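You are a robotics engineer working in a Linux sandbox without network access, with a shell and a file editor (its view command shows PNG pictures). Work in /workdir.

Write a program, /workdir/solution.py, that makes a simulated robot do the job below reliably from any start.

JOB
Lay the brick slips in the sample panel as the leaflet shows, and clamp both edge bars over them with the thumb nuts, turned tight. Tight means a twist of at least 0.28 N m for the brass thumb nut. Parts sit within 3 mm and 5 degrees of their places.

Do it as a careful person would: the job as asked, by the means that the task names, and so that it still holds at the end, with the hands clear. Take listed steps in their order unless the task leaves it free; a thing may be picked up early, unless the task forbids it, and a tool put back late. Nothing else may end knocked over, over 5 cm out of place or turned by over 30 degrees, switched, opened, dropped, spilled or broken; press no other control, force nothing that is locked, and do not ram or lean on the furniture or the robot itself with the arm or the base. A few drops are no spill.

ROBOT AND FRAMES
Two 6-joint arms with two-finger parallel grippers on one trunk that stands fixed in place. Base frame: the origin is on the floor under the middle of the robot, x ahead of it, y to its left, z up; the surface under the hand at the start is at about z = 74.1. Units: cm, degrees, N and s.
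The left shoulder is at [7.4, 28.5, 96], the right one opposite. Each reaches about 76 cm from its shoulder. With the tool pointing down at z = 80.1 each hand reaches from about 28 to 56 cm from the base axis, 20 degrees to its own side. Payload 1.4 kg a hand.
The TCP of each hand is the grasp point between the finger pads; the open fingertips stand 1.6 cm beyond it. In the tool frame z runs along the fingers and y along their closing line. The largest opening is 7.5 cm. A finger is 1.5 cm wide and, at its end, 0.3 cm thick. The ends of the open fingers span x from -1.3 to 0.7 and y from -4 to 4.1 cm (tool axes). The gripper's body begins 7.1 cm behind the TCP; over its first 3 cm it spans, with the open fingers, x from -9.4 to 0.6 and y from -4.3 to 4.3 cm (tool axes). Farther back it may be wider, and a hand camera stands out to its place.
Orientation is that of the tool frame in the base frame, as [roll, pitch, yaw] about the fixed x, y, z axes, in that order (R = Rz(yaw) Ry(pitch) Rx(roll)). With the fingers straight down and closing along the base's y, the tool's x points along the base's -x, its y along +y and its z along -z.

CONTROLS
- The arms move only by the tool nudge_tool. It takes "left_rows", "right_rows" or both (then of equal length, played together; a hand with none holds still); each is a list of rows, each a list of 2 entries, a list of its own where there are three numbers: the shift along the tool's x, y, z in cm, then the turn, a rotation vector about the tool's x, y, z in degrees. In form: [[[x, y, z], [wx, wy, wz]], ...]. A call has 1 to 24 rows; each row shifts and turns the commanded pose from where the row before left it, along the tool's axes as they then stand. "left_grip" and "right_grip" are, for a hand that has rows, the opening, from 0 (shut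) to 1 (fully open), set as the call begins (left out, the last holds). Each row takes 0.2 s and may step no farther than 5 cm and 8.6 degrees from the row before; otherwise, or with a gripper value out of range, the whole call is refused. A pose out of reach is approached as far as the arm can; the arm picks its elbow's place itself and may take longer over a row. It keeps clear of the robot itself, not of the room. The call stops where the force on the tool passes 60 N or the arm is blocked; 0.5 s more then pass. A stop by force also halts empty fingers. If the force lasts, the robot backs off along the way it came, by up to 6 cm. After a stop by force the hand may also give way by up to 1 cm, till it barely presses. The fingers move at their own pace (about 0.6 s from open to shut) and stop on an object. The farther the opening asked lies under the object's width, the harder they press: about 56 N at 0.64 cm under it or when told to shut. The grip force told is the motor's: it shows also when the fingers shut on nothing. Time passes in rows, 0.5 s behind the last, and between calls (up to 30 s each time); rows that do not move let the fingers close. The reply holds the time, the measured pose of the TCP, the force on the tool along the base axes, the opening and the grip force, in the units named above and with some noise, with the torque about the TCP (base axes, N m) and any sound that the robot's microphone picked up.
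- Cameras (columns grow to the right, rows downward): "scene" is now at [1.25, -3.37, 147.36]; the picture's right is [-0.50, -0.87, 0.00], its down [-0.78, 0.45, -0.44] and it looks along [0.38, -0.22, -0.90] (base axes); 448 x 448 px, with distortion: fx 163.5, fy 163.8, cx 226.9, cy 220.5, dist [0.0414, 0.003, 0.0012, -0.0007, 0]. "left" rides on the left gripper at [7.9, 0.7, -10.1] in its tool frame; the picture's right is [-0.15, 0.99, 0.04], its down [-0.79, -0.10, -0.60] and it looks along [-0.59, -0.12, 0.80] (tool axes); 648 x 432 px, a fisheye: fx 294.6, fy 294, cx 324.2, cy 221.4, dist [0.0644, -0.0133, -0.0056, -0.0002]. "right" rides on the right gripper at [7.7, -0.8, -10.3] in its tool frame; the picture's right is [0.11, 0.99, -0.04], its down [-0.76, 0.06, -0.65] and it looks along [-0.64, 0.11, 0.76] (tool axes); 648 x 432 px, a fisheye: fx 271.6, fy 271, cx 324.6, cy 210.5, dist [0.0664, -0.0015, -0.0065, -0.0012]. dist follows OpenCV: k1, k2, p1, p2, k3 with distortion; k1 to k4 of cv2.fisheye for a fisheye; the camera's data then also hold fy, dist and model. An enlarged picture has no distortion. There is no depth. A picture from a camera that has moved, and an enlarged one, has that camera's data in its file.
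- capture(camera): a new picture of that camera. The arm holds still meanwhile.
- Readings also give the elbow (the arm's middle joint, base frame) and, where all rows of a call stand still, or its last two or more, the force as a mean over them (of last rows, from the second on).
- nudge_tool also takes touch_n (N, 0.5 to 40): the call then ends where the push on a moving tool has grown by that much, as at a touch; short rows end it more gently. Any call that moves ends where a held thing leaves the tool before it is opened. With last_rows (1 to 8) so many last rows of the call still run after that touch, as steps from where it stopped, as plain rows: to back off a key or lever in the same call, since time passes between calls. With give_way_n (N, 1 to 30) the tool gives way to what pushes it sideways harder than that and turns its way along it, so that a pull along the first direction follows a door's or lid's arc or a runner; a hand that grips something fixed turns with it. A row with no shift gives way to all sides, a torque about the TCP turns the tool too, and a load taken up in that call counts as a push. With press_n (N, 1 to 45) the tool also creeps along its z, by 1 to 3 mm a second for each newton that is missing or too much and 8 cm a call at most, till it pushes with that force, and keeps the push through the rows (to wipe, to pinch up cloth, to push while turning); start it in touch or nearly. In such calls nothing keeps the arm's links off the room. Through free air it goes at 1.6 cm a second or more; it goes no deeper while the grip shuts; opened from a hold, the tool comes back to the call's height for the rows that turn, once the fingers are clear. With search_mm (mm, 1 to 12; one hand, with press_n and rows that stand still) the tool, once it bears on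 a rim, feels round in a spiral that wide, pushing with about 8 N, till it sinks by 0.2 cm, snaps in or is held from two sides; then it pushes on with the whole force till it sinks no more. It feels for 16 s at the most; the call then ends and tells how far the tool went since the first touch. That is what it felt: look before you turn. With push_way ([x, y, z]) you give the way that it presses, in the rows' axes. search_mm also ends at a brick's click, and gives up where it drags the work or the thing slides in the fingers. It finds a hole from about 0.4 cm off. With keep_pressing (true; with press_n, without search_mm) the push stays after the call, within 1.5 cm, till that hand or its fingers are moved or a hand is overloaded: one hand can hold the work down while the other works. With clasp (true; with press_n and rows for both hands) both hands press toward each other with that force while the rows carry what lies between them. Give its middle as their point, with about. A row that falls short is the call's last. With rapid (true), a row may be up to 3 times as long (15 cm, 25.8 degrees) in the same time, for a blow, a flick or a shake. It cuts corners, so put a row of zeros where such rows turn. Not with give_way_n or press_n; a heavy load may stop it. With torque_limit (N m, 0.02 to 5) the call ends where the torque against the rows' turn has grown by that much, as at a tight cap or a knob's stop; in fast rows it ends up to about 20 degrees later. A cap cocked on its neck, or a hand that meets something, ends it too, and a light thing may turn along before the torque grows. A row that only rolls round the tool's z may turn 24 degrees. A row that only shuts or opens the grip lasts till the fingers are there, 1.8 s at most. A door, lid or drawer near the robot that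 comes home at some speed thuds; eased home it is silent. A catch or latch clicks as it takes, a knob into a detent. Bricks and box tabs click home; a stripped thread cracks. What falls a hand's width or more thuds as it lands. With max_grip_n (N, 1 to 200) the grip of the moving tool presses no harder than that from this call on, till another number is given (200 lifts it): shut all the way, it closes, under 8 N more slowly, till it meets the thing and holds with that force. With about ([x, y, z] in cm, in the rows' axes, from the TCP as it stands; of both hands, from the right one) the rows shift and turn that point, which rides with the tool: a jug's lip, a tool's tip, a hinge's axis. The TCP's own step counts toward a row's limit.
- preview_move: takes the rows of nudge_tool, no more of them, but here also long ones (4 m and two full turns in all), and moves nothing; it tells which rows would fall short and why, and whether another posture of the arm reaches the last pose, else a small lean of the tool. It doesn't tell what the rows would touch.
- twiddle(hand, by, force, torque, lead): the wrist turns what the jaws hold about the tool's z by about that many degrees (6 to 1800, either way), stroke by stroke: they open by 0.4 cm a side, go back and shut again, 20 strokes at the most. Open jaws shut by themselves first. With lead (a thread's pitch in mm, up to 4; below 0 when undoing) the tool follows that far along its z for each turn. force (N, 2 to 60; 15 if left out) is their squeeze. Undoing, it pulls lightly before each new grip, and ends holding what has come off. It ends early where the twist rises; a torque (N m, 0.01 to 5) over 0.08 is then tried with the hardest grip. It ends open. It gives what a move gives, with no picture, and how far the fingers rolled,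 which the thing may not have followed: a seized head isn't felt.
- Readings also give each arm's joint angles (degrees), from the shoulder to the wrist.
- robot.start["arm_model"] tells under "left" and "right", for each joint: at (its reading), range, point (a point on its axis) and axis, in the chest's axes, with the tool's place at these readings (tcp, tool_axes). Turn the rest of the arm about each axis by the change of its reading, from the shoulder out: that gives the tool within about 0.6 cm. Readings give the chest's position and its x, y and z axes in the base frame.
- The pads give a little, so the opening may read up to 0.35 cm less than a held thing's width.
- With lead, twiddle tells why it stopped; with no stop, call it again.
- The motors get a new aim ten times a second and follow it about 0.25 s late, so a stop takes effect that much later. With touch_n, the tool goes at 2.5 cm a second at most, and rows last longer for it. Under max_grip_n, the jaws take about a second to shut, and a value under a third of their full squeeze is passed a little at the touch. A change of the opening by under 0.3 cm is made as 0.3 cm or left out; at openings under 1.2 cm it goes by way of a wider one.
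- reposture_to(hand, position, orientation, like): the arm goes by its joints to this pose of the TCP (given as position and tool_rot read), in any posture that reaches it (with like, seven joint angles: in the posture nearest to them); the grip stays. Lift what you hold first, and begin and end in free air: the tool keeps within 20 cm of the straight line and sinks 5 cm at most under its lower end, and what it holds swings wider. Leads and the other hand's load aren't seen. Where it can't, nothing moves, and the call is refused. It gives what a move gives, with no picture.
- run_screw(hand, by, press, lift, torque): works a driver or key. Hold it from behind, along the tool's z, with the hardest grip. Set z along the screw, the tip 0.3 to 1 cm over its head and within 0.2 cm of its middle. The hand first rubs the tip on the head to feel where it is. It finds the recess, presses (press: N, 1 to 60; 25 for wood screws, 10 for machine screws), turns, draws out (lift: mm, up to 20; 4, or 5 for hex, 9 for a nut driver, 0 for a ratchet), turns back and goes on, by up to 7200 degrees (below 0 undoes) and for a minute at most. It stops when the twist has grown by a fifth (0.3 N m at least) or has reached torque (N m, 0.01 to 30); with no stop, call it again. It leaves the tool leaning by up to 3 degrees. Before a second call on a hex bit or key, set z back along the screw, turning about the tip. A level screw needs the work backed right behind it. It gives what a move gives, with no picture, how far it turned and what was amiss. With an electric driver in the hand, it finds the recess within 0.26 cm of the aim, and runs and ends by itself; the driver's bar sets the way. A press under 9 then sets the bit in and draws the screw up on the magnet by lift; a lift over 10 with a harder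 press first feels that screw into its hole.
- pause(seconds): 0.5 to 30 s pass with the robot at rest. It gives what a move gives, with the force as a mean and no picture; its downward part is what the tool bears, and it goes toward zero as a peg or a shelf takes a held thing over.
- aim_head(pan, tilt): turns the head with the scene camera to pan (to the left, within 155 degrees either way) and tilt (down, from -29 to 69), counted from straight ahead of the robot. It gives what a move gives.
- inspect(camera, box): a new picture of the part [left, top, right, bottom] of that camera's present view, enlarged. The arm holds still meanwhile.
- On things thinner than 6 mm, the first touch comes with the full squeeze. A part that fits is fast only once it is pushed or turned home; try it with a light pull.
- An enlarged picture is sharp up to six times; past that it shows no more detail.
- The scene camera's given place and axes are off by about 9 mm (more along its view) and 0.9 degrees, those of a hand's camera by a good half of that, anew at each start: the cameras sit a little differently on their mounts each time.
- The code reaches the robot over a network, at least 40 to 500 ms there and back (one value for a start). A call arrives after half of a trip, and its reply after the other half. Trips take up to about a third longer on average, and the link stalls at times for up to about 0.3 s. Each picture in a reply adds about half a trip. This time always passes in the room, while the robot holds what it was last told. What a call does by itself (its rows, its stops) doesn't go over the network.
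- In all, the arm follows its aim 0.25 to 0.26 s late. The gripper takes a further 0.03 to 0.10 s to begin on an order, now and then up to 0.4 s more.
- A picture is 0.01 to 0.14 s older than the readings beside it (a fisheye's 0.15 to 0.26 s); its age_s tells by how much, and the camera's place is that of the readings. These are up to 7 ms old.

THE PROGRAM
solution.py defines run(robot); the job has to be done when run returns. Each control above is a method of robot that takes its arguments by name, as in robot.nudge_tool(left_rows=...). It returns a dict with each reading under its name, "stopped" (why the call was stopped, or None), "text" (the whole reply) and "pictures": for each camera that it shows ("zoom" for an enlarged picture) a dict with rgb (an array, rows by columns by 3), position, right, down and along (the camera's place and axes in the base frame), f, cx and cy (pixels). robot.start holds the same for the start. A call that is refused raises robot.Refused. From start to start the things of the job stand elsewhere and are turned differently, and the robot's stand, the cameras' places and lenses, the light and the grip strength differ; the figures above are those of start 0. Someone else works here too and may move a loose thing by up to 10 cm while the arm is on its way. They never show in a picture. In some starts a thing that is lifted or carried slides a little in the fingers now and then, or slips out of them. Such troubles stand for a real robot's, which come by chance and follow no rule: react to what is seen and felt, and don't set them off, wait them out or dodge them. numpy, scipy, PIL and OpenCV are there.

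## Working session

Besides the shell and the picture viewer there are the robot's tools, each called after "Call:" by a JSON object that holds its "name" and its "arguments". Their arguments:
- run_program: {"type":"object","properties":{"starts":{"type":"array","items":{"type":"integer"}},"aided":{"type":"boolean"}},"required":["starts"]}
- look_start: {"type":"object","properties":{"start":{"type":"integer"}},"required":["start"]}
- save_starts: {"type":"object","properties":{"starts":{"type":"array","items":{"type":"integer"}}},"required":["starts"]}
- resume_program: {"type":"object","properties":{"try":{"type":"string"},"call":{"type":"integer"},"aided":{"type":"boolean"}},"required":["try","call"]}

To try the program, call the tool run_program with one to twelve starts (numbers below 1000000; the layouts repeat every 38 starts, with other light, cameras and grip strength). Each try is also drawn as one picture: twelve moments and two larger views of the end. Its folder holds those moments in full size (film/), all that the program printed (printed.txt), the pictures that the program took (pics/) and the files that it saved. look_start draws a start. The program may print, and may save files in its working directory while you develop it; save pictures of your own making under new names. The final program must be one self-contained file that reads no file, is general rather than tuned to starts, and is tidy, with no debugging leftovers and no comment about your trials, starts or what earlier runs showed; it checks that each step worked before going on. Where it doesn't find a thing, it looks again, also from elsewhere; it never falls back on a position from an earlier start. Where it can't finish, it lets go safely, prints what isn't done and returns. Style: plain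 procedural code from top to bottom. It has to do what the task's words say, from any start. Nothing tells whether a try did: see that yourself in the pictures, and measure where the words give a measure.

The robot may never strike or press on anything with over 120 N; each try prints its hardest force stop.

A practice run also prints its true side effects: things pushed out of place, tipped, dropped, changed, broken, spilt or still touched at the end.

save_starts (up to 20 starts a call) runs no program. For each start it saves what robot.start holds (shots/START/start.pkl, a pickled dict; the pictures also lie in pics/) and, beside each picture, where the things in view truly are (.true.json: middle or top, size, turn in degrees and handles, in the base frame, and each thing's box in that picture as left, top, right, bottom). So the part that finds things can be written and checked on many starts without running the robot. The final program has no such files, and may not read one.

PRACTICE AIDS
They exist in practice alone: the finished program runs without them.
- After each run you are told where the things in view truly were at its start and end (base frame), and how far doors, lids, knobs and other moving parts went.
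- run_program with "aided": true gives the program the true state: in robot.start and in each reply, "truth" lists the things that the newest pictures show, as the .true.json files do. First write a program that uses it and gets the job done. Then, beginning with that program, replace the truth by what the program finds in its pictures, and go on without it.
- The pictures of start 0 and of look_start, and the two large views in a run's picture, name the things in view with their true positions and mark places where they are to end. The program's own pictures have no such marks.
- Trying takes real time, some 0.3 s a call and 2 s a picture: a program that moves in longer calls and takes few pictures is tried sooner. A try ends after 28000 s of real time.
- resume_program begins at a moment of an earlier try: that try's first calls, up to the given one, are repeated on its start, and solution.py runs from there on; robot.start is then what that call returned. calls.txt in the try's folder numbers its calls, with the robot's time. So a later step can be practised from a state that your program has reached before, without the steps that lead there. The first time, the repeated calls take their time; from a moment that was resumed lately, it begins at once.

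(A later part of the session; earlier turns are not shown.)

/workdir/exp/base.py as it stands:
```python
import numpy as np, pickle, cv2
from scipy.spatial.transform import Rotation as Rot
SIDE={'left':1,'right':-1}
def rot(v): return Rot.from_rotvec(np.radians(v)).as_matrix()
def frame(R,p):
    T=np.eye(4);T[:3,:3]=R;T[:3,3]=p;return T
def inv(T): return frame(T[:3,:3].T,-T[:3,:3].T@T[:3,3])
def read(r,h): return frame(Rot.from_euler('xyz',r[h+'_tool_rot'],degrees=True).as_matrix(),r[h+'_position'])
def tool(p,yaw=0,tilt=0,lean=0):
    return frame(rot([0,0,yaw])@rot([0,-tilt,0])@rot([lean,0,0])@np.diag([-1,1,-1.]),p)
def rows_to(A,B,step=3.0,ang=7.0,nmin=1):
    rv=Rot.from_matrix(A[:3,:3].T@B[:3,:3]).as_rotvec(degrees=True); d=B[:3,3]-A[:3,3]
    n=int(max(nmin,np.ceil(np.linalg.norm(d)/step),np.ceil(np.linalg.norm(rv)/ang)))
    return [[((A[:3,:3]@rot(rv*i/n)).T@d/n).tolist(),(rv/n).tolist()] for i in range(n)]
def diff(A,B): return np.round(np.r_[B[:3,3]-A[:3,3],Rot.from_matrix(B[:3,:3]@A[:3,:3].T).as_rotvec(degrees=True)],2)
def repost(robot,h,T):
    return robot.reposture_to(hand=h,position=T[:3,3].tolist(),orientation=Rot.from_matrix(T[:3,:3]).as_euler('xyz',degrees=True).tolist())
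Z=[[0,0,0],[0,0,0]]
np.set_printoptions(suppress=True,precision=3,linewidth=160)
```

View /tmp/a.png

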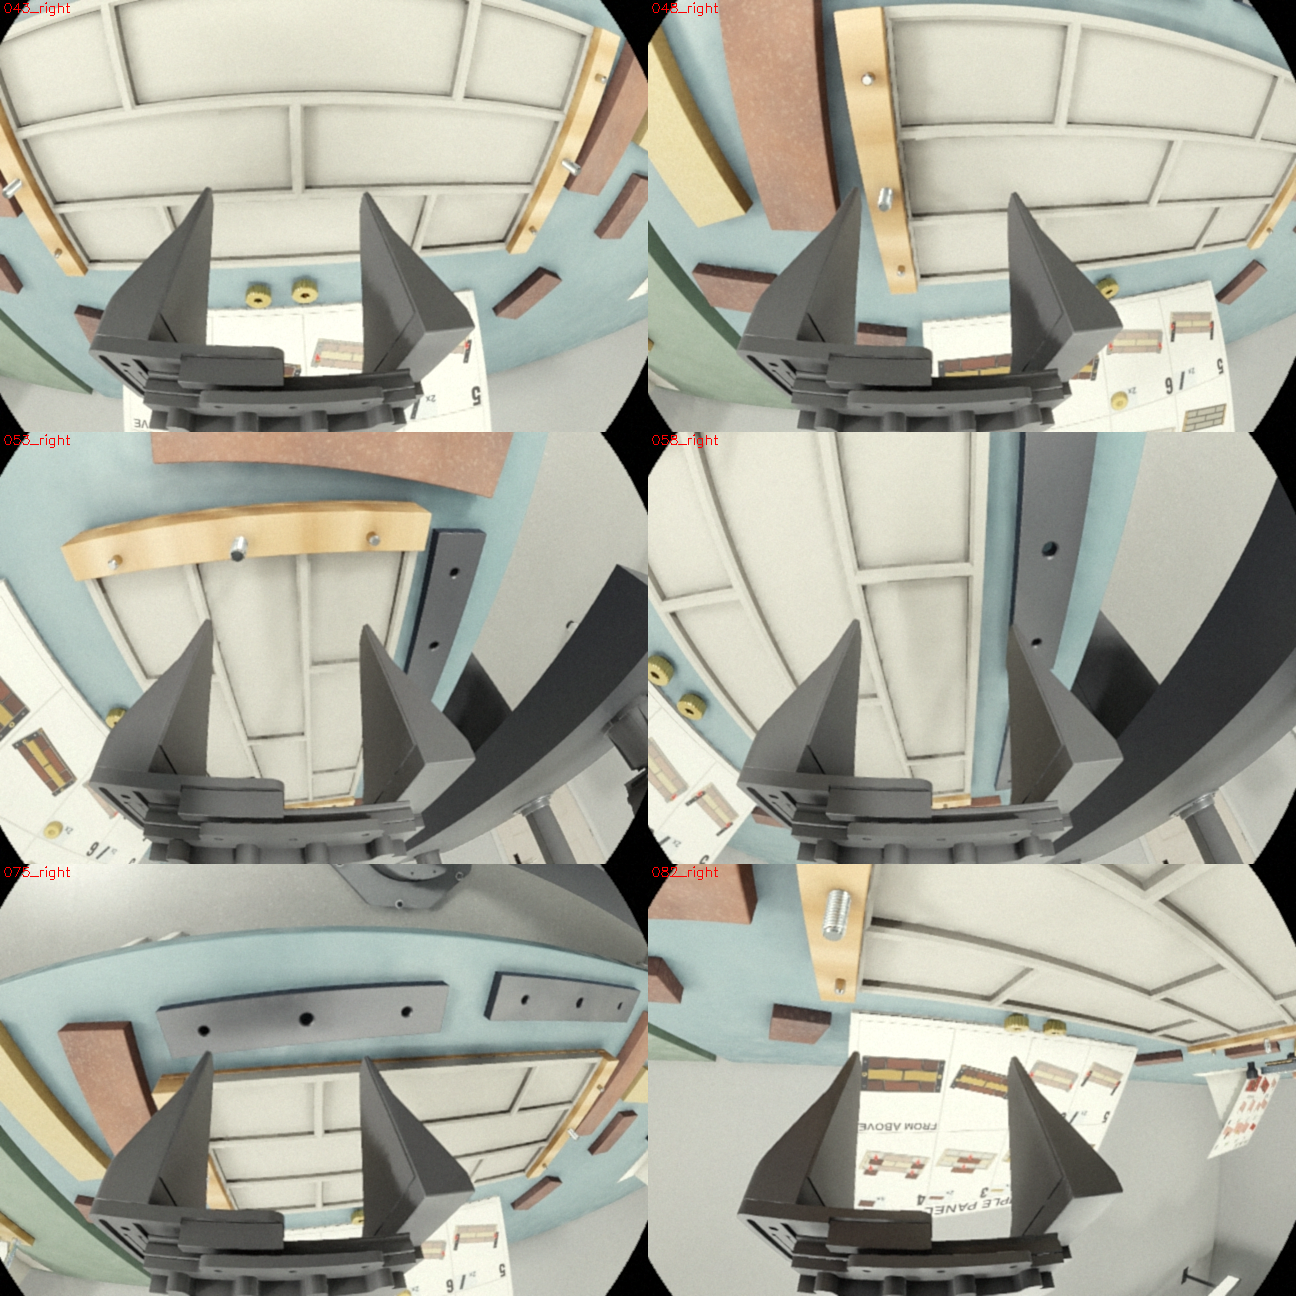

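```bash
cd /workdir; cat > /tmp/k.py <<'E'
import pickle,numpy as np
from scipy.spatial.transform import Rotation as Rot
np.set_printoptions(suppress=True,precision=3,linewidth=160)
for s in (0,1,5):
  for h in ('left','right'):
    m=pickle.load(open(f'/workdir/shots/{s}/start.pkl','rb'))['arm_model'][h]
    P=np.array(m['point']+[m['tcp']]);A=np.array(m['axis']);R=np.array(m['tool_axes']).T
    tgt=[0,0,0,90,0,90,0]
    for j in range(7):
        if j==2: continue
        Q=Rot.from_rotvec(A[j]/np.linalg.norm(A[j])*np.radians(tgt[j]-m['at'][j])).as_matrix()
        P[j+1:]=(P[j+1:]-P[j])@Q.T+P[j];A[j+1:]=A[j+1:]@Q.T;R=Q@R
    print(s,h,P.round(2).tolist(),A.round(2).tolist(),R.round(3).tolist())
E
python3 /tmp/k.py
```

```text
0 left [[6.0, 30.0, -4.09], [8.0, 29.99, 0.0], [8.0, 29.99, 0.0], [8.0, 30.0, 26.4], [32.5, 29.99, 32.4], [39.9, 30.0, 36.35], [43.43, 30.0, 32.4], [56.53, 30.0, 28.0]] [[0.0, 0.0, -1.0], [0.0, 1.0, 0.0], [0.0, 0.0, 0.0], [0.0, 1.0, 0.0], [0.0, 1.0, 0.0], [-0.0, 0.0, 1.0], [-1.0, -0.0, -0.0]] [[0.0, -0.0, 1.0], [-0.0, 1.0, 0.0], [-1.0, 0.0, 0.0]]
0 right [[6.0, -30.0, -4.09], [8.0, -29.99, 0.0], [8.0, -29.99, 0.0], [8.0, -29.99, 26.4], [32.5, -30.0, 32.4], [39.9, -30.0, 36.34], [43.43, -30.0, 32.41], [56.53, -30.0, 28.0]] [[0.0, 0.0, 1.0], [0.0, 1.0, 0.0], [0.0, 0.0, 0.0], [0.0, 1.0, -0.0], [0.0, 1.0, -0.0], [0.0, -0.0, -1.0], [1.0, 0.0, 0.0]] [[0.0, 0.0, 1.0], [0.0, 1.0, 0.0], [-1.0, 0.0, 0.0]]
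1 left [[6.0, 30.0, -4.09], [8.0, 29.99, 0.0], [8.0, 29.99, 0.0], [8.01, 30.0, 26.4], [32.5, 30.0, 32.4], [39.9, 30.0, 36.35], [43.43, 29.99, 32.4], [56.53, 30.0, 28.0]] [[0.0, 0.0, -1.0], [0.0, 1.0, 0.0], [0.0, 0.0, 0.0], [0.0, 1.0, -0.0], [0.0, 1.0, 0.0], [0.0, -0.0, 1.0], [-1.0, 0.0, 0.0]] [[-0.0, 0.0, 1.0], [0.0, 1.0, -0.0], [-1.0, 0.0, -0.0]]
1 right [[6.0, -30.0, -4.09], [8.0, -30.0, 0.0], [8.0, -30.0, 0.0], [7.99, -30.0, 26.4], [32.5, -30.0, 32.4], [39.9, -30.0, 36.35], [43.43, -30.0, 32.4], [56.54, -30.0, 27.99]] [[0.0, 0.0, 1.0], [-0.0, 1.0, 0.0], [0.0, 0.0, 0.0], [-0.0, 1.0, 0.0], [-0.0, 1.0, 0.0], [-0.0, -0.0, -1.0], [1.0, 0.0, 0.0]] [[0.0, -0.0, 1.0], [0.0, 1.0, 0.0], [-1.0, -0.0, 0.0]]
5 left [[6.0, 30.0, -4.09], [8.0, 30.0, 0.0], [8.0, 30.0, 0.0], [8.0, 30.0, 26.4], [32.5, 30.0, 32.4], [39.91, 30.0, 36.35], [43.44, 30.0, 32.39], [56.53, 29.99, 28.0]] [[0.0, 0.0, -1.0], [0.0, 1.0, 0.0], [0.0, 0.0, 0.0], [0.0, 1.0, -0.0], [0.0, 1.0, -0.0], [-0.0, 0.0, 1.0], [-1.0, 0.0, -0.0]] [[0.0, 0.0, 1.0], [-0.0, 1.0, -0.0], [-1.0, -0.0, 0.0]]
5 right [[6.0, -30.0, -4.09], [8.0, -30.0, 0.0], [8.0, -30.0, 0.0], [8.0, -30.0, 26.4], [32.5, -30.0, 32.4], [39.9, -30.0, 36.35], [43.43, -29.99, 32.41], [56.53, -30.0, 28.0]] [[0.0, 0.0, 1.0], [-0.0, 1.0, 0.0], [0.0, 0.0, 0.0], [-0.0, 1.0, -0.0], [-0.0, 1.0, -0.0], [0.0, 0.0, -1.0], [1.0, 0.0, 0.0]] [[0.0, -0.0, 1.0], [0.0, 1.0, 0.0], [-1.0, 0.0, 0.0]]
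```

```bash
cd /workdir; cat >> exp/base.py <<'E'
LIM=np.array([[-148,173],[-88,118],[2,175],[-88,88],[2,178],[-118,118.]])
def ik(h,T):
    s=SIDE[h];R=T[...,:3,:3];W=T[...,:3,3]-R@[4.4,0,16.63]-[6,30*s,96]
    az=np.arctan2(W[...,1],W[...,0]);c,n=np.cos(az),np.sin(az)
    zr=R[...,0,2]*c+R[...,1,2]*n; t=-R[...,0,:]*n[...,None]+R[...,1,:]*c[...,None]
    pitch=np.arctan2(zr,R[...,2,2])%(2*np.pi)
    q6=np.pi/2+s*np.arcsin(np.clip(t[...,2],-1,1)); q7=-s*np.arctan2(t[...,0],t[...,1])
    a=np.hypot(W[...,0],W[...,1])-2-7.4*np.sin(pitch);b=W[...,2]-7.4*np.cos(pitch)
    d=np.hypot(a,b);L1,L2=26.4,np.hypot(24.5,6)
    e=np.arccos(np.clip((d*d-L1*L1-L2*L2)/(2*L1*L2),-1,1))
    q2=np.arctan2(a,b)-np.arctan2(L2*np.sin(e),L1+L2*np.cos(e));q4=e+np.arctan2(6,24.5)
    return np.degrees(np.stack([-s*az,q2,q4,pitch-q2-q4,q6,q7],-1)),L1+L2-d
def fk(h,q,allf=False):
    s=SIDE[h];F=[]
    T=np.eye(4)
    for off,ax,a in (([6,30*s,96],[0,0,-s],q[0]),([2,0,0],[0,1,0],q[1]),([0,0,26.4],[0,1,0],q[2]),([-6,0,24.5],[0,1,0],q[3]),([0,0,7.4],[-s,0,0],q[4]-90),([0,0,0],[0,0,-s],q[5])):
        T=T@frame(rot(np.array(ax)*a),off);F.append((T[:3,3],T[:3,:3]@ax))
    T=T@frame(np.eye(3),[4.4,0,16.63])
    return (T,F) if allf else T
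def joints(r,h): return np.delete(r[h+'_joint angles'],2)
def ok(h,T):
    q,m=ik(h,T);return (m>0.8)&((q>LIM[:,0]+2)&(q<LIM[:,1]-2)).all(-1)
E
cat > /tmp/k.py <<'E'
exec(open('/workdir/exp/base.py').read())
for s in (0,1,5):
  r=pickle.load(open(f'/workdir/shots/{s}/start.pkl','rb'))
  for h in SIDE:
    print(joints(r,h),ik(h,read(r,h)),diff(fk(h,joints(r,h)),read(r,h)))
for h in SIDE:
    q=np.array([20,30,70,40,60,50.]);print(ik(h,fk(h,q)))
E
python3 /tmp/k.py
cat > exp/e2.py <<'E'
def run(robot):
    log=[robot.start]
    try: go_(robot,log)
    finally: pickle.dump(log,open('log.pkl','wb'))
def go_(robot,log):
    tr=robot.start['truth']
    pan=[t for t in tr if t['name']=='sample panel'][0]
    c=np.array(pan['centre']);z0=pan['foot_top_z'][0]
    rng=np.random.default_rng(int(c[0]*10))
    r=repost(robot,'left',tool([0,54,98],104))
    r=repost(robot,'right',tool([0,-54,98],-104))
    r=robot.aim_head(pan=0,tilt=60)
    pic=robot.start['pictures']['scene'];f=pic['f']
    for k in (-1,0,1):
        u=pic['cx']+f*(0.2+0.72*k); v=pic['cy']+0.07*f; w=0.42*f
        r=robot.inspect(camera='scene',box=[u-w,v-w,min(u+w,448),v+w]);r['hand']='scene';log.append(r)
    for h in ('right','left'):
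        s=SIDE[h]
        cmd=tool([30,s*20,94],-30*s)
        r=repost(robot,h,cmd)
        def go(T,extra=0,**k):
            nonlocal cmd
            rows=rows_to(cmd,T)+[Z]*extra
            for i in range(0,len(rows),24):
                r=robot.nudge_tool(**{h+'_rows':rows[i:i+24]},**k)
            cmd=T; r['cmd']=T; r['hand']=h
            print(r['t'],T[:3,3],diff(cmd,read(r,h)),r['stopped'],(ik(h,read(r,h))[0]-joints(r,h)).round(1))
            return r
        n=0
        while n<22:
            p=np.array([c[0]+rng.uniform(-12,6),c[1]+rng.uniform(-22,26),z0+rng.uniform(8,15)])
            az=np.degrees(np.arctan2(p[1]-30*s,p[0]-6))
            T=tool(p,az,rng.choice([0,0,15,35]))@frame(rot([0,0,rng.uniform(-100,100)]),[0,0,0])
            cam=(T@[8,0,-10,1])[:3];look=(T@[-6,0,8,1])[:3]
            if abs(look[1]-c[1])>20 or abs(look[0]-c[0])>12 or cam[0]<24 or cam[0]>c[0]+12 or cam[2]<z0+15 or not ok(h,T): continue
            rv=Rot.from_matrix(cmd[:3,:3].T@T[:3,:3]).as_rotvec(degrees=True)
            if np.linalg.norm(rv)>120 or not all(ok(h,frame(cmd[:3,:3]@rot(rv*a),cmd[:3,3]*(1-a)+a*p)) for a in (.25,.5,.75)): continue
            n+=1
            r=go(T,2); r['pictures']=robot.capture(camera=h)['pictures']; log.append(r)
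            if n in (3,9,15):
              for d in ([.6,0,0],[-.6,0,0],[0,.6,0],[0,-.6,0],[0,0,.8],[0,0,-.8])[2*(n//6):2*(n//6)+2]*2:
                r=go(frame(np.eye(3),d)@cmd,2); r['pictures']=robot.capture(camera=h)['pictures']; r['small']=1;log.append(r)
        go(tool([30,s*20,94],-30*s))
        r=repost(robot,h,tool([0,s*54,98],s*104))
E
cat exp/base.py exp/e2.py > solution.py
```

```text
[46.6 21.8 82.6 75.2 90.3 46.5] (array([46.617, 21.853, 82.556, 75.174, 90.293, 46.416]), np.float64(9.022022892491158)) [ 0.01 -0.02 -0.01 -0.02 -0.01 -0.1 ]
[-47.    4.2 104.8  70.6  90.7 -46.7] (array([-47.06 ,   4.243, 104.868,  70.585,  90.699, -46.664]), np.float64(15.46503291782799)) [-0.04  0.01 -0.05  0.07  0.06 -0.1 ]
[35.2 22.8 80.2 76.6 89.5 35. ] (array([35.233, 22.838, 80.131, 76.686, 89.509, 35.035]), np.float64(8.414847531632873)) [-0.02 -0.01  0.01  0.04  0.04  0.  ]
[10.4 17.4 87.7 74.5 89.6 10.5] (array([10.411, 17.473, 87.645, 74.594, 89.545, 10.511]), np.float64(10.357780067772694)) [-0.02  0.02 -0.01  0.03  0.12  0.  ]
[44.3 17.4 89.3 73.  90.3 44.2] (array([44.321, 17.383, 89.251, 73.079, 90.278, 44.12 ]), np.float64(10.796283876739508)) [-0.02  0.    0.03 -0.01  0.02 -0.1 ]
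[12.3  8.1 92.7 79.2 89.7 12.4] (array([12.275,  8.123, 92.668, 79.243, 89.686, 12.275]), np.float64(11.756149109302193)) [-0.   -0.02  0.01  0.01  0.04  0.1 ]
(array([20., 30., 70., 40., 60., 50.]), np.float64(6.090032488004113))
(array([20., 30., 70., 40., 60., 50.]), np.float64(6.090032488004113))
```

Call:
{"name": "run_program", "arguments": {"starts": [1,21,3], "aided": true}}

```text
start 1: the program ran to its end; ended at 188 s after 148 calls; force stops 0; side effects: none; picture: runs/007_start1/film.png
truly, at the start (base frame, cm): sample panel middle [42.6, -17.7, 76.9], turned -84.0 degrees; yellow brick slip middle [34.6, 29.2, 75.3], turned 86.0 degrees; yellow brick slip middle [38.9, -58.4, 75.3], turned 16.0 degrees; red brick slip middle [33.5, 13.3, 75.3], turned -1.0 degrees; red brick slip middle [39.3, -47.7, 75.3], turned -1.0 degrees; brown half slip middle [45.6, 26.8, 75.3], turned -179.0 degrees; brown half slip middle [62.5, 18.1, 75.3], turned -18.0 degrees; brown half slip middle [71.1, -43.7, 75.3], turned 169.0 degrees; brown half slip middle [59.6, -58.6, 75.3], turned 84.0 degrees; edge bar middle [24.1, -5.2, 75.0], turned 6.0 degrees; edge bar middle [28.3, -31.0, 75.0], turned 8.0 degrees; brass thumb nut middle [59.0, -15.8, 75.3], turned 70.0 degrees; brass thumb nut middle [60.0, -20.7, 75.3], turned 54.0 degrees; leaflet middle [72.9, -14.7, 88.5], turned -84.0 degrees; fence nut middle [39.2, 45.9, 75.2], turned -129.0 degrees
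truly, at the end (base frame, cm): sample panel middle [42.6, -17.7, 76.9], turned -84.0 degrees; yellow brick slip middle [34.6, 29.2, 75.3], turned 86.0 degrees; yellow brick slip middle [38.9, -58.4, 75.3], turned 16.0 degrees; red brick slip middle [33.5, 13.3, 75.3], turned -1.0 degrees; red brick slip middle [39.3, -47.7, 75.3], turned -1.0 degrees; brown half slip middle [45.6, 26.8, 75.3], turned -179.0 degrees; brown half slip middle [62.5, 18.1, 75.3], turned -18.0 degrees; brown half slip middle [71.1, -43.7, 75.3], turned 169.0 degrees; brown half slip middle [59.6, -58.6, 75.3], turned 84.0 degrees; edge bar middle [24.1, -5.2, 75.0], turned 6.0 degrees; edge bar middle [28.3, -31.0, 75.0], turned 8.0 degrees; brass thumb nut middle [59.0, -15.8, 75.3], turned 70.0 degrees; brass thumb nut middle [60.0, -20.7, 75.3], turned 54.0 degrees; cross screwdriver middle [22.5, 52.2, 76.0], turned 103.0 degrees; fence nut middle [38.5, 52.4, 75.2], turned -25.0 degrees; fence nut middle [39.2, 45.9, 75.2], turned -129.0 degrees
 85.117] [-0.09 -0.01 -0.3   0.7   0.51  0.17] None [ 0.  0. -0.  0. -0. -0.]
133.0 [ 38.441 -11.975  83.703] [ 0.09  0.11  0.58 -0.62 -0.37  0.28] None [ 0.  -0.   0.1 -0.  -0.   0. ]
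134.5 [ 38.441 -11.375  83.703] [-0.17  0.17 -0.4   0.61  0.32  0.12] None [-0.   0.   0.1  0.   0.   0. ]
136.1 [ 38.441 -11.975  83.703] [ 0.11  0.05  0.65 -0.65 -0.46 -0.11] None [-0.  -0.1  0.2 -0.1 -0.  -0. ]
137.6 [ 38.441 -11.375  83.703] [-0.09  0.09 -0.29  0.48  0.25  0.03] None [ 0.1  0.   0.  -0.1 -0.   0. ]
139.1 [ 38.441 -11.975  83.703] [ 0.13  0.04  0.6  -0.53 -0.39 -0.12] None [-0.1  0.1 -0.1  0.1 -0.   0.1]
142.8 [ 38.074 -17.188  86.515] [-0.27  0.1  -0.87  0.89  0.49 -0.47] None [-0.  -0.   0.1 -0.1 -0.   0. ]
144.7 [38.492 -9.973 86.549] [-0.3  -0.21 -0.78  0.41  0.82 -0.23] None [-0.   0.  -0.1  0.1  0.   0.1]
148.6 [ 46.451 -17.471  83.647] [ 0.11  0.05  0.64 -0.74 -0.26  0.11] None [-0.   0.  -0.1  0.  -0.   0.1]
151.2 [ 36.57  -10.417  87.897] [ 0.16  0.18 -0.45  0.66  0.1  -0.16] None [-0.  -0.   0.1 -0.  -0.1 -0.1]
153.9 [40.49   4.466 87.022] [-0.17 -0.21  0.28 -0.36 -0.06 -0.14] None [-0.  -0.   0.1  0.  -0.  -0. ]
158.2 [ 42.628 -17.585  88.575] [ 0.01  0.05  0.37 -0.17 -0.08 -0.16] None [-0.   0.  -0.   0.   0.   0.1]
159.7 [ 42.628 -17.585  89.375] [-0.07  0.09  0.    0.02 -0.   -0.17] None [ 0.1  0.  -0.  -0.   0.  -0. ]
161.3 [ 42.628 -17.585  88.575] [-0.1   0.08  0.22  0.02 -0.   -0.17] None [-0.  -0.   0.2 -0.1  0.  -0. ]
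162.8 [ 42.628 -17.585  89.375] [-0.11  0.16 -0.04  0.14  0.18 -0.22] None [ 0.   0.  -0.   0.1 -0.1 -0.1]
164.3 [ 42.628 -17.585  88.575] [ 0.04 -0.06  0.68 -0.38 -0.25 -0.25] None [-0.1 -0.  -0.1 -0.  -0.1 -0.1]
166.4 [37.505 -8.369 85.656] [-0.17 -0.14 -0.72  0.46  0.39 -0.62] None [-0.  -0.1  0.1 -0.2  0.  -0. ]
168.8 [34.498 -2.682 89.416] [-0.17 -0.15 -0.62  0.64  0.31 -0.69] None [-0.   0.  -0.1  0.   0.  -0. ]
171.1 [34.795 -1.893 86.115] [ 0.19  0.09  0.63 -0.12 -0.38  0.27] None [ 0.1 -0.  -0.   0.1 -0.   0.1]
173.0 [37.229  5.064 85.436] [-0.19 -0.2  -0.26  0.58  0.33  0.11] None [-0.  -0.  -0.   0.1 -0.1 -0.1]
175.7 [37.315  7.421 84.447] [ 0.04  0.13 -0.37  0.85  0.16  0.35] None [-0.  -0.   0.1 -0.1  0.   0.1]
180.5 [38.058 -2.656 85.965] [-0.04  0.14 -0.4   0.66  0.54 -0.51] None [ 0.1 -0.  -0.   0.   0.  -0.1]
183.0 [33.919 -4.59  83.608] [ 0.16 -0.01  0.35 -0.36 -0.35  0.02] None [-0.   0.1 -0.  -0.  -0.  -0. ]
186.1 [30. 20. 94.] [ 0.18 -0.29 -0.16  0.27  0.07 -0.2 ] None [-0.   0.   0.1 -0.   0.  -0. ]

start 21: the program ran to its end; ended at 199 s after 148 calls; force stops 0; side effects: none; picture: runs/007_start21/film.png
truly, at the start (base frame, cm): sample panel middle [42.9, -5.7, 77.0], turned -92.0 degrees; yellow brick slip middle [33.0, 39.9, 75.5], turned 126.0 degrees; yellow brick slip middle [39.5, -54.8, 75.5], turned 74.0 degrees; red brick slip middle [41.6, 24.4, 75.5], turned -15.0 degrees; red brick slip middle [57.6, -38.6, 75.5], turned -180.0 degrees; brown half slip middle [64.2, 24.2, 75.5], turned -79.0 degrees; brown half slip middle [65.9, 33.8, 75.5], turned 10.0 degrees; brown half slip middle [35.5, -36.6, 75.5], turned 7.0 degrees; brown half slip middle [54.2, -48.6, 75.5], turned 50.0 degrees; edge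 bar middle [27.6, 7.9, 75.3], turned 1.0 degrees; edge bar middle [26.9, -17.6, 75.3], turned -3.0 degrees; brass thumb nut middle [56.6, 7.8, 75.5], turned -160.0 degrees; brass thumb nut middle [32.9, -30.7, 75.5], turned 38.0 degrees
truly, at the end (base frame, cm): sample panel middle [42.9, -5.7, 77.0], turned -92.0 degrees; yellow brick slip middle [33.0, 39.9, 75.5], turned 126.0 degrees; yellow brick slip middle [39.5, -54.8, 75.5], turned 74.0 degrees; red brick slip middle [41.6, 24.4, 75.5], turned -15.0 degrees; red brick slip middle [57.6, -38.6, 75.5], turned -180.0 degrees; brown half slip middle [64.2, 24.2, 75.5], turned -79.0 degrees; brown half slip middle [65.9, 33.8, 75.5], turned 10.0 degrees; brown half slip middle [35.5, -36.6, 75.5], turned 7.0 degrees; brown half slip middle [54.2, -48.6, 75.5], turned 50.0 degrees; edge bar middle [27.6, 7.9, 75.3], turned 1.0 degrees; edge bar middle [26.9, -17.6, 75.3], turned -3.0 degrees; brass thumb nut middle [56.6, 7.8, 75.5], turned -160.0 degrees; brass thumb nut middle [32.9, -30.7, 75.5], turned 38.0 degrees; cross screwdriver middle [33.2, 73.1, 76.3], turned 104.0 degrees
-0.1  0.1  0. ]
139.5 [39.665  4.721 85.76 ] [ 0.01  0.37 -0.5   0.24  0.45 -0.21] None [-0.  -0.   0.  -0.1 -0.1 -0. ]
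143.3 [40.747 12.686 85.   ] [-0.19 -0.12 -0.18  0.52  0.5   0.01] None [-0.  0.  0. -0. -0. -0.]
144.8 [40.747 13.286 85.   ] [-0.17  0.04 -0.29  0.63  0.6   0.18] None [ 0.   0.  -0.  -0.1  0.1  0.1]
146.4 [40.747 12.686 85.   ] [-0.27  0.46 -0.3   0.63  0.59 -0.02] None [ 0.1 -0.1  0.1 -0.1  0.   0.1]
147.9 [40.747 13.286 85.   ] [-0.18  0.02 -0.27  0.63  0.59  0.08] None [ 0.  -0.  -0.   0.1  0.  -0. ]
149.5 [40.747 12.686 85.   ] [-0.32  0.31 -0.28  0.53  0.6  -0.12] None [-0.   0.   0.  -0.1  0.   0. ]
152.7 [ 38.874 -11.63   83.135] [ 0.36 -0.    0.32 -0.46 -0.49  0.57] None [-0.   0.  -0.1  0.1 -0.  -0.1]
156.1 [37.179 17.288 85.082] [ 0.14 -0.23 -0.29 -0.22  0.28 -0.1 ] None [-0.  -0.  -0.1  0.1  0.1  0.1]
159.8 [ 35.7   -16.117  88.583] [ 0.13  0.17  0.45 -0.26  0.15  0.36] None [ 0.  -0.  -0.  -0.1  0.   0. ]
162.0 [37.405 -5.541 83.555] [-0.28 -0.19  0.29 -0.25 -0.32 -0.42] None [ 0.   0.  -0.1  0.   0.  -0. ]
166.7 [33.968  3.771 88.766] [-0.1  -0.03 -0.22  0.24  0.05 -0.79] None [ 0.  -0.1  0.1 -0.1  0.  -0. ]
169.2 [42.486 -1.496 89.089] [-0.02  0.13  0.28 -0.56 -0.13  0.53] None [-0.  -0.1  0.1 -0.1  0.   0. ]
170.8 [42.486 -1.496 89.889] [ 0.    0.02  0.34 -0.56 -0.13  0.43] None [ 0.   0.  -0.1  0.1  0.   0. ]
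172.3 [42.486 -1.496 89.089] [-0.03  0.03  0.53 -0.56 -0.13  0.43] None [ 0.1 -0.   0.1 -0.   0.   0. ]
173.8 [42.486 -1.496 89.889] [-0.14  0.14  0.08 -0.28  0.18  0.41] None [-0.1 -0.   0.   0.   0.   0. ]
175.4 [42.486 -1.496 89.089] [-0.1   0.08  0.41 -0.45  0.07  0.41] None [-0.  -0.   0.1 -0.1 -0.   0. ]
177.5 [32.827  3.089 85.486] [-0.01  0.36 -0.25  0.22  0.6   0.38] None [-0.   0.  -0.   0.1  0.   0. ]
179.7 [34.11  -3.045 84.008] [ 0.02  0.18  0.26 -0.54  0.06  0.5 ] None [-0.   0.  -0.  -0.   0.1 -0.1]
181.8 [ 31.503 -12.68   85.007] [ 0.13  0.2  -0.35  0.34  0.55  0.27] None [ 0.   0.  -0.   0.1  0.1 -0. ]
184.3 [ 43.933 -10.354  85.609] [-0.34 -0.23  0.67 -1.04 -0.06  0.05] None [-0.   0.  -0.1  0.1 -0.   0.1]
186.5 [ 36.923 -15.924  83.853] [ 0.27  0.05  0.6  -0.76 -0.27 -0.25] None [-0.  -0.1  0.1 -0.  -0.1 -0. ]
190.0 [46.388 15.069 86.725] [-0.38  0.22 -0.62  0.18  0.78  0.19] None [-0. -0.  0.  0.  0. -0.]
192.7 [41.418 -4.982 87.562] [-0.08  0.07  0.7  -0.67  0.11  0.26] None [ 0.  0.  0.  0. -0.  0.]
196.9 [30. 20. 94.] [ 0.22 -0.14 -0.06  0.14  0.04 -0.5 ] None [-0.   0.   0.   0.   0.   0.1]

start 3: the program ran to its end; ended at 208 s after 148 calls; force stops 0; side effects: none; picture: runs/007_start3/film.png
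truly, at the start (base frame, cm): sample panel middle [38.4, -14.8, 75.8], turned -95.0 degrees; yellow brick slip middle [33.3, 24.9, 74.4], turned -7.0 degrees; yellow brick slip middle [28.5, -45.0, 74.4], turned 8.0 degrees; red brick slip middle [34.3, 15.9, 74.4], turned -12.0 degrees; red brick slip middle [29.4, -61.2, 74.4], turned 142.0 degrees; brown half slip middle [57.2, 7.5, 74.4], turned -113.0 degrees; brown half slip middle [34.4, 36.2, 74.4], turned -109.0 degrees; brown half slip middle [59.3, -42.6, 74.4], turned 7.0 degrees; brown half slip middle [52.2, -57.6, 74.4], turned -150.0 degrees; edge bar middle [24.8, -1.5, 74.1], turned -5.0 degrees; edge bar middle [21.9, -25.5, 74.1], turned -5.0 degrees; brass thumb nut middle [52.1, 17.8, 74.4], turned -47.0 degrees; brass thumb nut middle [36.4, -50.8, 74.4], turned 133.0 degrees; leaflet middle [68.6, -17.3, 86.3], turned -95.0 degrees; fence nut middle [46.3, 46.8, 74.3], turned -141.0 degrees
truly, at the end (base frame, cm): sample panel middle [38.4, -14.8, 75.8], turned -95.0 degrees; yellow brick slip middle [33.3, 24.9, 74.4], turned -7.0 degrees; yellow brick slip middle [28.5, -45.0, 74.4], turned 8.0 degrees; red brick slip middle [34.3, 15.9, 74.4], turned -12.0 degrees; red brick slip middle [29.4, -61.2, 74.4], turned 142.0 degrees; brown half slip middle [57.2, 7.5, 74.4], turned -113.0 degrees; brown half slip middle [34.4, 36.2, 74.4], turned -109.0 degrees; brown half slip middle [59.3, -42.6, 74.4], turned 7.0 degrees; brown half slip middle [52.2, -57.6, 74.4], turned -150.0 degrees; edge bar middle [24.8, -1.5, 74.1], turned -5.0 degrees; edge bar middle [21.9, -25.5, 74.1], turned -5.0 degrees; brass thumb nut middle [52.1, 17.8, 74.4], turned -47.0 degrees; brass thumb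 nut middle [36.4, -50.8, 74.4], turned 133.0 degrees; cross screwdriver middle [38.7, 62.4, 75.1], turned 82.0 degrees
1 -0.  -0. ]
145.1 [40.629  6.603 85.999] [-0.13 -0.08 -0.31  0.4   0.59  0.44] None [ 0.  -0.1 -0.  -0.  -0.  -0. ]
148.2 [ 31.043 -12.683  85.312] [ 0.18  0.2   0.43 -0.06 -0.53  0.05] None [-0.   0.   0.1 -0.1  0.1 -0. ]
150.0 [ 31.043 -12.083  85.312] [-0.03  0.2  -0.53  0.93  0.16  0.17] None [-0.   0.  -0.   0.1 -0.   0. ]
151.7 [ 31.043 -12.683  85.312] [ 0.14  0.2   0.22 -0.05 -0.39  0.02] None [-0.   0.  -0.1  0.  -0.  -0. ]
153.4 [ 31.043 -12.083  85.312] [-0.07  0.24 -0.6   1.    0.22  0.17] None [-0.   0.  -0.2  0.1 -0.  -0.1]
155.2 [ 31.043 -12.683  85.312] [ 0.14  0.2   0.28 -0.12 -0.46  0.02] None [-0.  -0.   0.1 -0.  -0.  -0. ]
157.5 [ 35.596 -21.338  85.343] [ 0.14  0.26  0.53 -0.09 -0.44  0.13] None [-0.  -0.   0.1 -0.1  0.   0. ]
161.0 [31.025 -9.984 86.924] [ 0.12 -0.09 -0.35 -0.21  0.37  0.45] None [-0.  -0.   0.1 -0.  -0.  -0. ]
163.5 [41.627 -1.655 87.203] [-0.08 -0.02 -0.66  0.57  0.48 -0.19] None [-0.   0.   0.1 -0.1 -0.  -0. ]
166.4 [ 32.319 -18.643  88.539] [ 0.07  0.24  0.27 -0.04  0.16  0.35] None [-0.   0.1 -0.1  0.   0.   0. ]
170.5 [30.199 -1.407 88.377] [ 0.19 -0.22  0.15 -0.18 -0.79 -0.17] None [ 0.   0.  -0.1  0.   0.   0. ]
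173.0 [33.11  -2.808 83.878] [-0.01  0.24  0.34  0.22 -0.35  0.76] None [ 0.  0.  0. -0.  0.  0.]
174.7 [33.11  -2.808 84.678] [ 0.04  0.22 -0.16  0.19 -0.25  0.36] None [-0. -0.  0. -0.  0. -0.]
176.4 [33.11  -2.808 83.878] [ 0.11  0.08  0.25 -0.25 -0.51  0.36] None [-0.   0.   0.1 -0.1 -0.1 -0. ]
178.2 [33.11  -2.808 84.678] [-0.04  0.31 -0.3   0.35 -0.1   0.36] None [-0.  0.  0. -0. -0. -0.]
179.9 [33.11  -2.808 83.878] [ 0.11  0.02  0.29 -0.32 -0.63  0.36] None [ 0.1 -0.   0.  -0.   0.   0.1]
182.2 [ 32.38  -12.446  83.035] [-0.02  0.19  0.46 -0.23 -0.14  0.12] None [-0.   0.1 -0.1  0.1  0.1  0. ]
185.0 [44.197 -0.204 84.445] [-0.1  -0.09  0.34 -0.54 -0.48  0.37] None [ 0.   0.1 -0.3  0.2  0.   0. ]
188.3 [43.462  7.024 83.536] [-0.18  0.07 -0.48  0.2   0.72 -0.36] None [-0.   0.1 -0.1  0.  -0.1 -0. ]
191.8 [37.059 -2.982 84.038] [ 0.04  0.23 -0.44  0.82  0.27 -0.01] None [ 0.  -0.   0.1 -0.1 -0.   0.1]
196.5 [39.614 -7.802 88.105] [ 0.03  0.08  0.36 -0.36  0.16  0.33] None [ 0.   0.  -0.   0.1  0.   0. ]
198.9 [41.814  2.454 87.923] [ 0.05 -0.08 -0.38 -0.17  0.23  0.36] None [ 0.   0.  -0.  -0.1  0.  -0.1]
202.0 [34.644 -6.405 85.331] [ 0.03  0.19 -0.42  0.45  0.65 -0.14] None [-0. -0.  0.  0. -0. -0.]
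205.1 [30. 20. 94.] [ 0.18 -0.23 -0.09 -0.09  0.05  0.3 ] None [-0.1 -0.  -0.1  0.1  0.  -0.1]
```

```bash
cd /workdir; cut -c1-200 runs/007_start1/printed.txt | head -20; grep -v None runs/007*/printed.txt
```

```text
11.2 [ 44.895 -12.497  88.037] [-0.08  0.26  0.33  0.36 -0.78  0.47] None [-0. -0. -0. -0.  0. -0.]
13.9 [ 36.315 -31.579  87.795] [ 0.02  0.14 -0.17 -0.24  0.63  0.02] None [-0.1 -0.1  0.1 -0.   0.   0. ]
16.8 [37.628 -9.946 83.558] [-0.05 -0.07  0.32  0.37 -0.19 -0.2 ] None [ 0.   0.1  0.  -0.  -0.   0. ]
18.3 [38.228 -9.946 83.558] [-0.14  0.02  0.32  0.37 -0.19 -0.3 ] None [-0. -0.  0. -0. -0. -0.]
19.9 [37.628 -9.946 83.558] [ 0.03 -0.02  0.02  0.07  0.29 -0.2 ] None [ 0.  -0.1  0.  -0.   0.   0. ]
21.4 [38.228 -9.946 83.558] [-0.19 -0.01  0.27  0.29 -0.07 -0.1 ] None [-0.   0.  -0.   0.  -0.   0.1]
22.9 [37.628 -9.946 83.558] [-0.11 -0.14 -0.16  0.01  0.51  0.1 ] None [-0.  -0.1  0.1 -0.1 -0.  -0. ]
25.4 [ 38.056 -22.132  87.022] [-0.05  0.05 -0.16 -0.26  0.54 -0.  ] None [-0.  -0.  -0.   0.1  0.1  0. ]
28.9 [ 34.03  -27.877  82.789] [ 0.28  0.09  0.16  0.46 -0.64 -0.19] None [-0.   0.   0.  -0.  -0.1 -0.1]
32.3 [41.687 -1.593 84.811] [-0.04 -0.32  0.45  0.19 -0.78 -0.07] None [-0.   0.  -0.1  0.1 -0.  -0. ]
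36.4 [ 31.381 -13.985  84.853] [-0.1  -0.05 -0.03 -0.38  0.48 -0.01] None [-0.   0.   0.   0.  -0.  -0.1]
39.0 [ 34.256 -22.818  85.336] [-0.13  0.14  0.02  0.51  0.05  0.37] None [-0.  -0.   0.1 -0.1  0.  -0. ]
41.3 [ 46.604 -26.732  84.118] [ 0.14  0.21  0.43  0.2  -0.76  0.63] None [ 0.  -0.   0.  -0.1  0.   0. ]
42.8 [ 46.604 -26.132  84.118] [ 0.05 -0.15  0.28  0.19 -0.53  0.33] None [ 0.   0.  -0.1  0.1  0.  -0.1]
44.3 [ 46.604 -26.732  84.118] [ 0.07  0.23  0.28  0.19 -0.53  0.13] None [ 0.  0. -0. -0.  0.  0.]
45.8 [ 46.604 -26.132  84.118] [ 0.03 -0.14  0.3   0.19 -0.53  0.13] None [0. 0. 0. 0. 0. 0.]
47.4 [ 46.604 -26.732  84.118] [ 0.11  0.2   0.32  0.19 -0.53  0.23] None [-0.   0.  -0.1  0.1  0.  -0. ]
50.3 [ 45.828 -27.23   85.004] [-0.03 -0.02 -0.25 -0.45  0.67 -0.15] None [ 0.  0.  0. -0. -0.  0.]
54.2 [38.968 -8.797 84.112] [ 0.18 -0.29  0.24 -0.18 -0.3   0.07] None [-0.  0.  0. -0.  0.  0.]
57.7 [ 38.989 -15.119  85.237] [-0.11 -0.1  -0.2  -0.48  0.66  0.03] None [ 0.   0.   0.  -0.1  0.   0. ]
```

```bash
cd /workdir; cat > tools/v0.py <<'E'
exec(open('/workdir/exp/base.py').read())
def campose(pic): return frame(np.array([pic['right'],pic['down'],pic['along']]).T,pic['position'])
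def apply(T,P): return P@T[:3,:3].T+T[:3,3]
def project(pic,C):
    x,y,z=C[...,0],C[...,1],C[...,2]
    m=pic.get('model')
    if m=='fisheye':
        r=np.hypot(x,y)+1e-9;t=np.minimum(np.arctan2(r,z),1.45);k=pic['dist'];t2=t*t
        g=t*(1+t2*(k[0]+t2*(k[1]+t2*(k[2]+t2*k[3]))))/r;u,v=x*g,y*g
    else:
        z=np.maximum(z,1e-3);u,v=x/z,y/z
    return np.stack([pic['cx']+pic['f']*u,pic['cy']+pic.get('fy',pic['f'])*v],-1)
def ortho(pic,cam,O,xr,yr,z,res):
    X,Y=np.meshgrid(np.arange(xr[0],xr[1],res),np.arange(yr[1],yr[0],-res))
    P=np.stack([X,Y,X*0+z],-1)
    uv=project(pic,apply(inv(cam)@O,P)).astype(np.float32)
    return cv2.remap(pic['rgb'],uv[...,0],uv[...,1],cv2.INTER_CUBIC)
def thing(t): return frame(rot([0,0,t['yaw']]),t['centre'][:2]+[t['foot_top_z'][0]])
E
cat > /tmp/k.py <<'E'
exec(open('/workdir/tools/v0.py').read())
log=pickle.load(open('/workdir/runs/004_start1/log.pkl','rb'))
O=thing([t for t in log[1]['truth'] if t['name']=='sample panel'][0])
k=48.7/45.2
pic=log[6]['pictures']['zoom']
S=np.diag([k,k,k,1])
im=ortho(pic,campose(pic),O@S,(-26,4),(-20,14),1.5,1/40)[...,::-1].copy()
cv2.imwrite('/tmp/a.png',im)
E
python3 /tmp/k.py
```

```text
(no output)
```

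View /tmp/a.png

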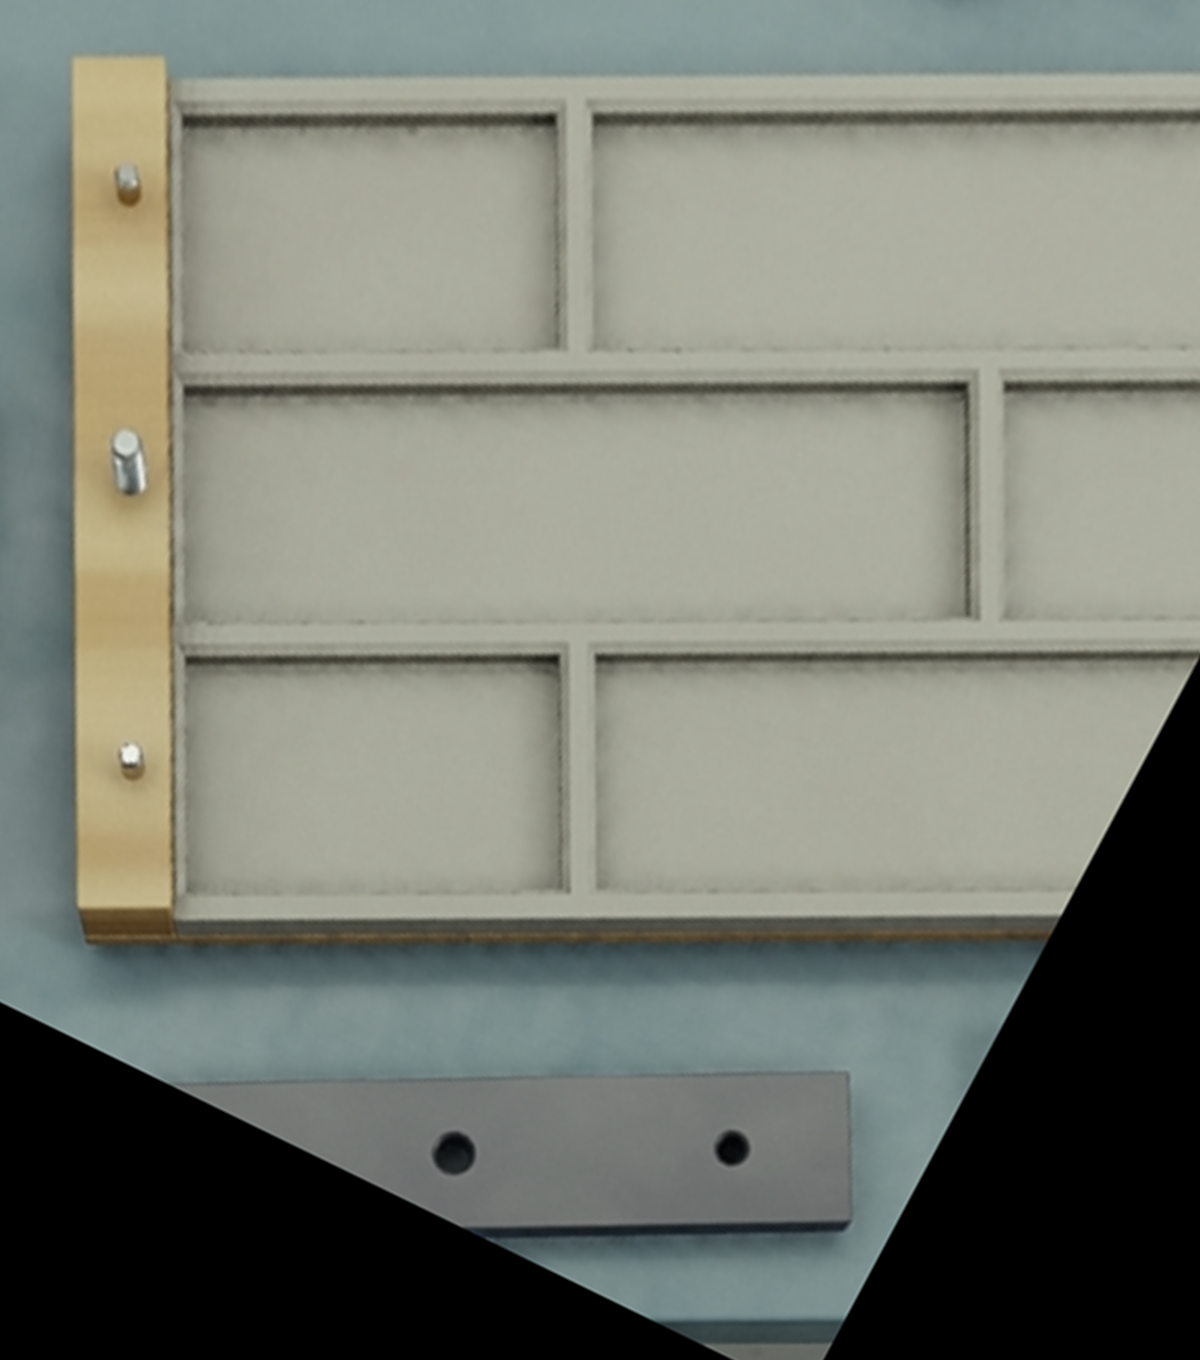

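```bash
cd /workdir; cat > exp/e3.py <<'E'
def run(robot):
    import sys
    sys.stdout=open('out.txt','w')
    log=[robot.start]
    try: go_(robot,log)
    finally: pickle.dump(log,open('log.pkl','wb'));sys.stdout.flush()
def go_(robot,log):
    tr=robot.start['truth']
    pan=[t for t in tr if t['name']=='sample panel'][0]
    c=np.array(pan['centre']);z0=pan['foot_top_z'][0]
    rng=np.random.default_rng(int(c[0]*10))
    r=repost(robot,'left',tool([0,54,98],104))
    h='right';s=-1
    cmd=tool([30,s*20,94],-30*s)
    r=repost(robot,h,cmd)
    def path(Ts,extra=0,**k):
        nonlocal cmd
        rows=[]
        for T in Ts: rows+=rows_to(cmd,T);cmd=T
        rows+=[Z]*extra
        for i in range(0,len(rows),24):
            r=robot.nudge_tool(**{h+'_rows':rows[i:i+24]},**k)
        r['cmd']=T; r['hand']=h
        return r
    def shot(r,boxes):
        r=dict(r);r['pictures']=robot.capture(camera=h)['pictures']; r['zooms']=[robot.inspect(camera=h,box=b)['pictures']['zoom'] for b in boxes];log.append(r)
    y=c[1]-21.3
    r=path([tool([c[0]+1,y+1,z0+7],20)],2);shot(r,[[180,60,330,210],[300,60,450,210],[240,0,390,150]])
    r=path([tool([c[0]-1,y+1,z0+7],90)],2);shot(r,[[180,60,330,210],[300,60,450,210]])
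    r=path([tool([c[0]-12,y+1,z0+5.5],0,30)],2);shot(r,[[180,60,330,210],[300,60,450,210],[150,0,300,150]])
    T0=tool([c[0],c[1]-8,z0+9],90)
    for g in (1,.75,.5,.3,0):
        r=path([T0],4,right_grip=g);shot(r,[[240,140,400,300]]);print(r['right_opening'])
    r=path([T0],4,right_grip=1)
    for mode in ('plain','d6','d10','d16','w10'):
        E=[];Q=[]
        for i in range(8):
            T=frame(np.eye(3),rng.uniform(-.6,.6,3))@T0
            q=ik(h,T)[0]
            n=0 if mode=='plain' else int(mode[1:])
            amp=np.array([.6,.7,.7,.8,.8,.8])*(1.6 if mode[0]=='w' else 1)
            t0=r['t']
            r=path([fk(h,q+amp*(-1)**j*(1-j/n)) for j in range(n)]+[T],1)
            E.append(diff(T,read(r,h)));Q.append(ik(h,read(r,h))[0]-q)
        print(mode,r['t']-t0,np.mean(E,0),np.std(E,0),np.mean(Q,0),np.std(Q,0))
E
cat exp/base.py exp/e3.py > solution.py
```

```text
(no output)
```

Call:
{"name": "run_program", "arguments": {"starts": [21], "aided": true}}

```text
start 21: the program ran to its end; ended at 147 s after 72 calls; force stops 0; side effects: none; picture: runs/008_start21/film.png
truly, at the start (base frame, cm): sample panel middle [42.9, -5.7, 77.0], turned -92.0 degrees; yellow brick slip middle [33.0, 39.9, 75.5], turned 126.0 degrees; yellow brick slip middle [39.5, -54.8, 75.5], turned 74.0 degrees; red brick slip middle [41.6, 24.4, 75.5], turned -15.0 degrees; red brick slip middle [57.6, -38.6, 75.5], turned -180.0 degrees; brown half slip middle [64.2, 24.2, 75.5], turned -79.0 degrees; brown half slip middle [65.9, 33.8, 75.5], turned 10.0 degrees; brown half slip middle [35.5, -36.6, 75.5], turned 7.0 degrees; brown half slip middle [54.2, -48.6, 75.5], turned 50.0 degrees; edge bar middle [27.6, 7.9, 75.3], turned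 1.0 degrees; edge bar middle [26.9, -17.6, 75.3], turned -3.0 degrees; brass thumb nut middle [56.6, 7.8, 75.5], turned -160.0 degrees; brass thumb nut middle [32.9, -30.7, 75.5], turned 38.0 degrees
truly, at the end (base frame, cm): sample panel middle [42.9, -5.7, 77.0], turned -92.0 degrees; yellow brick slip middle [33.0, 39.9, 75.5], turned 126.0 degrees; yellow brick slip middle [39.5, -54.8, 75.5], turned 74.0 degrees; red brick slip middle [41.6, 24.4, 75.5], turned -15.0 degrees; red brick slip middle [57.6, -38.6, 75.5], turned -180.0 degrees; brown half slip middle [64.2, 24.2, 75.5], turned -79.0 degrees; brown half slip middle [65.9, 33.8, 75.5], turned 10.0 degrees; brown half slip middle [35.5, -36.6, 75.5], turned 7.0 degrees; brown half slip middle [54.2, -48.6, 75.5], turned 50.0 degrees; edge bar middle [27.6, 7.9, 75.3], turned 1.0 degrees; edge bar middle [26.9, -17.6, 75.3], turned -3.0 degrees; brass thumb nut middle [56.6, 7.8, 75.5], turned -160.0 degrees; brass thumb nut middle [32.9, -30.7, 75.5], turned 38.0 degrees; leaflet middle [77.1, -7.9, 88.2], turned -87.0 degrees; cross screwdriver middle [33.2, 73.1, 76.3], turned 104.0 degrees
```

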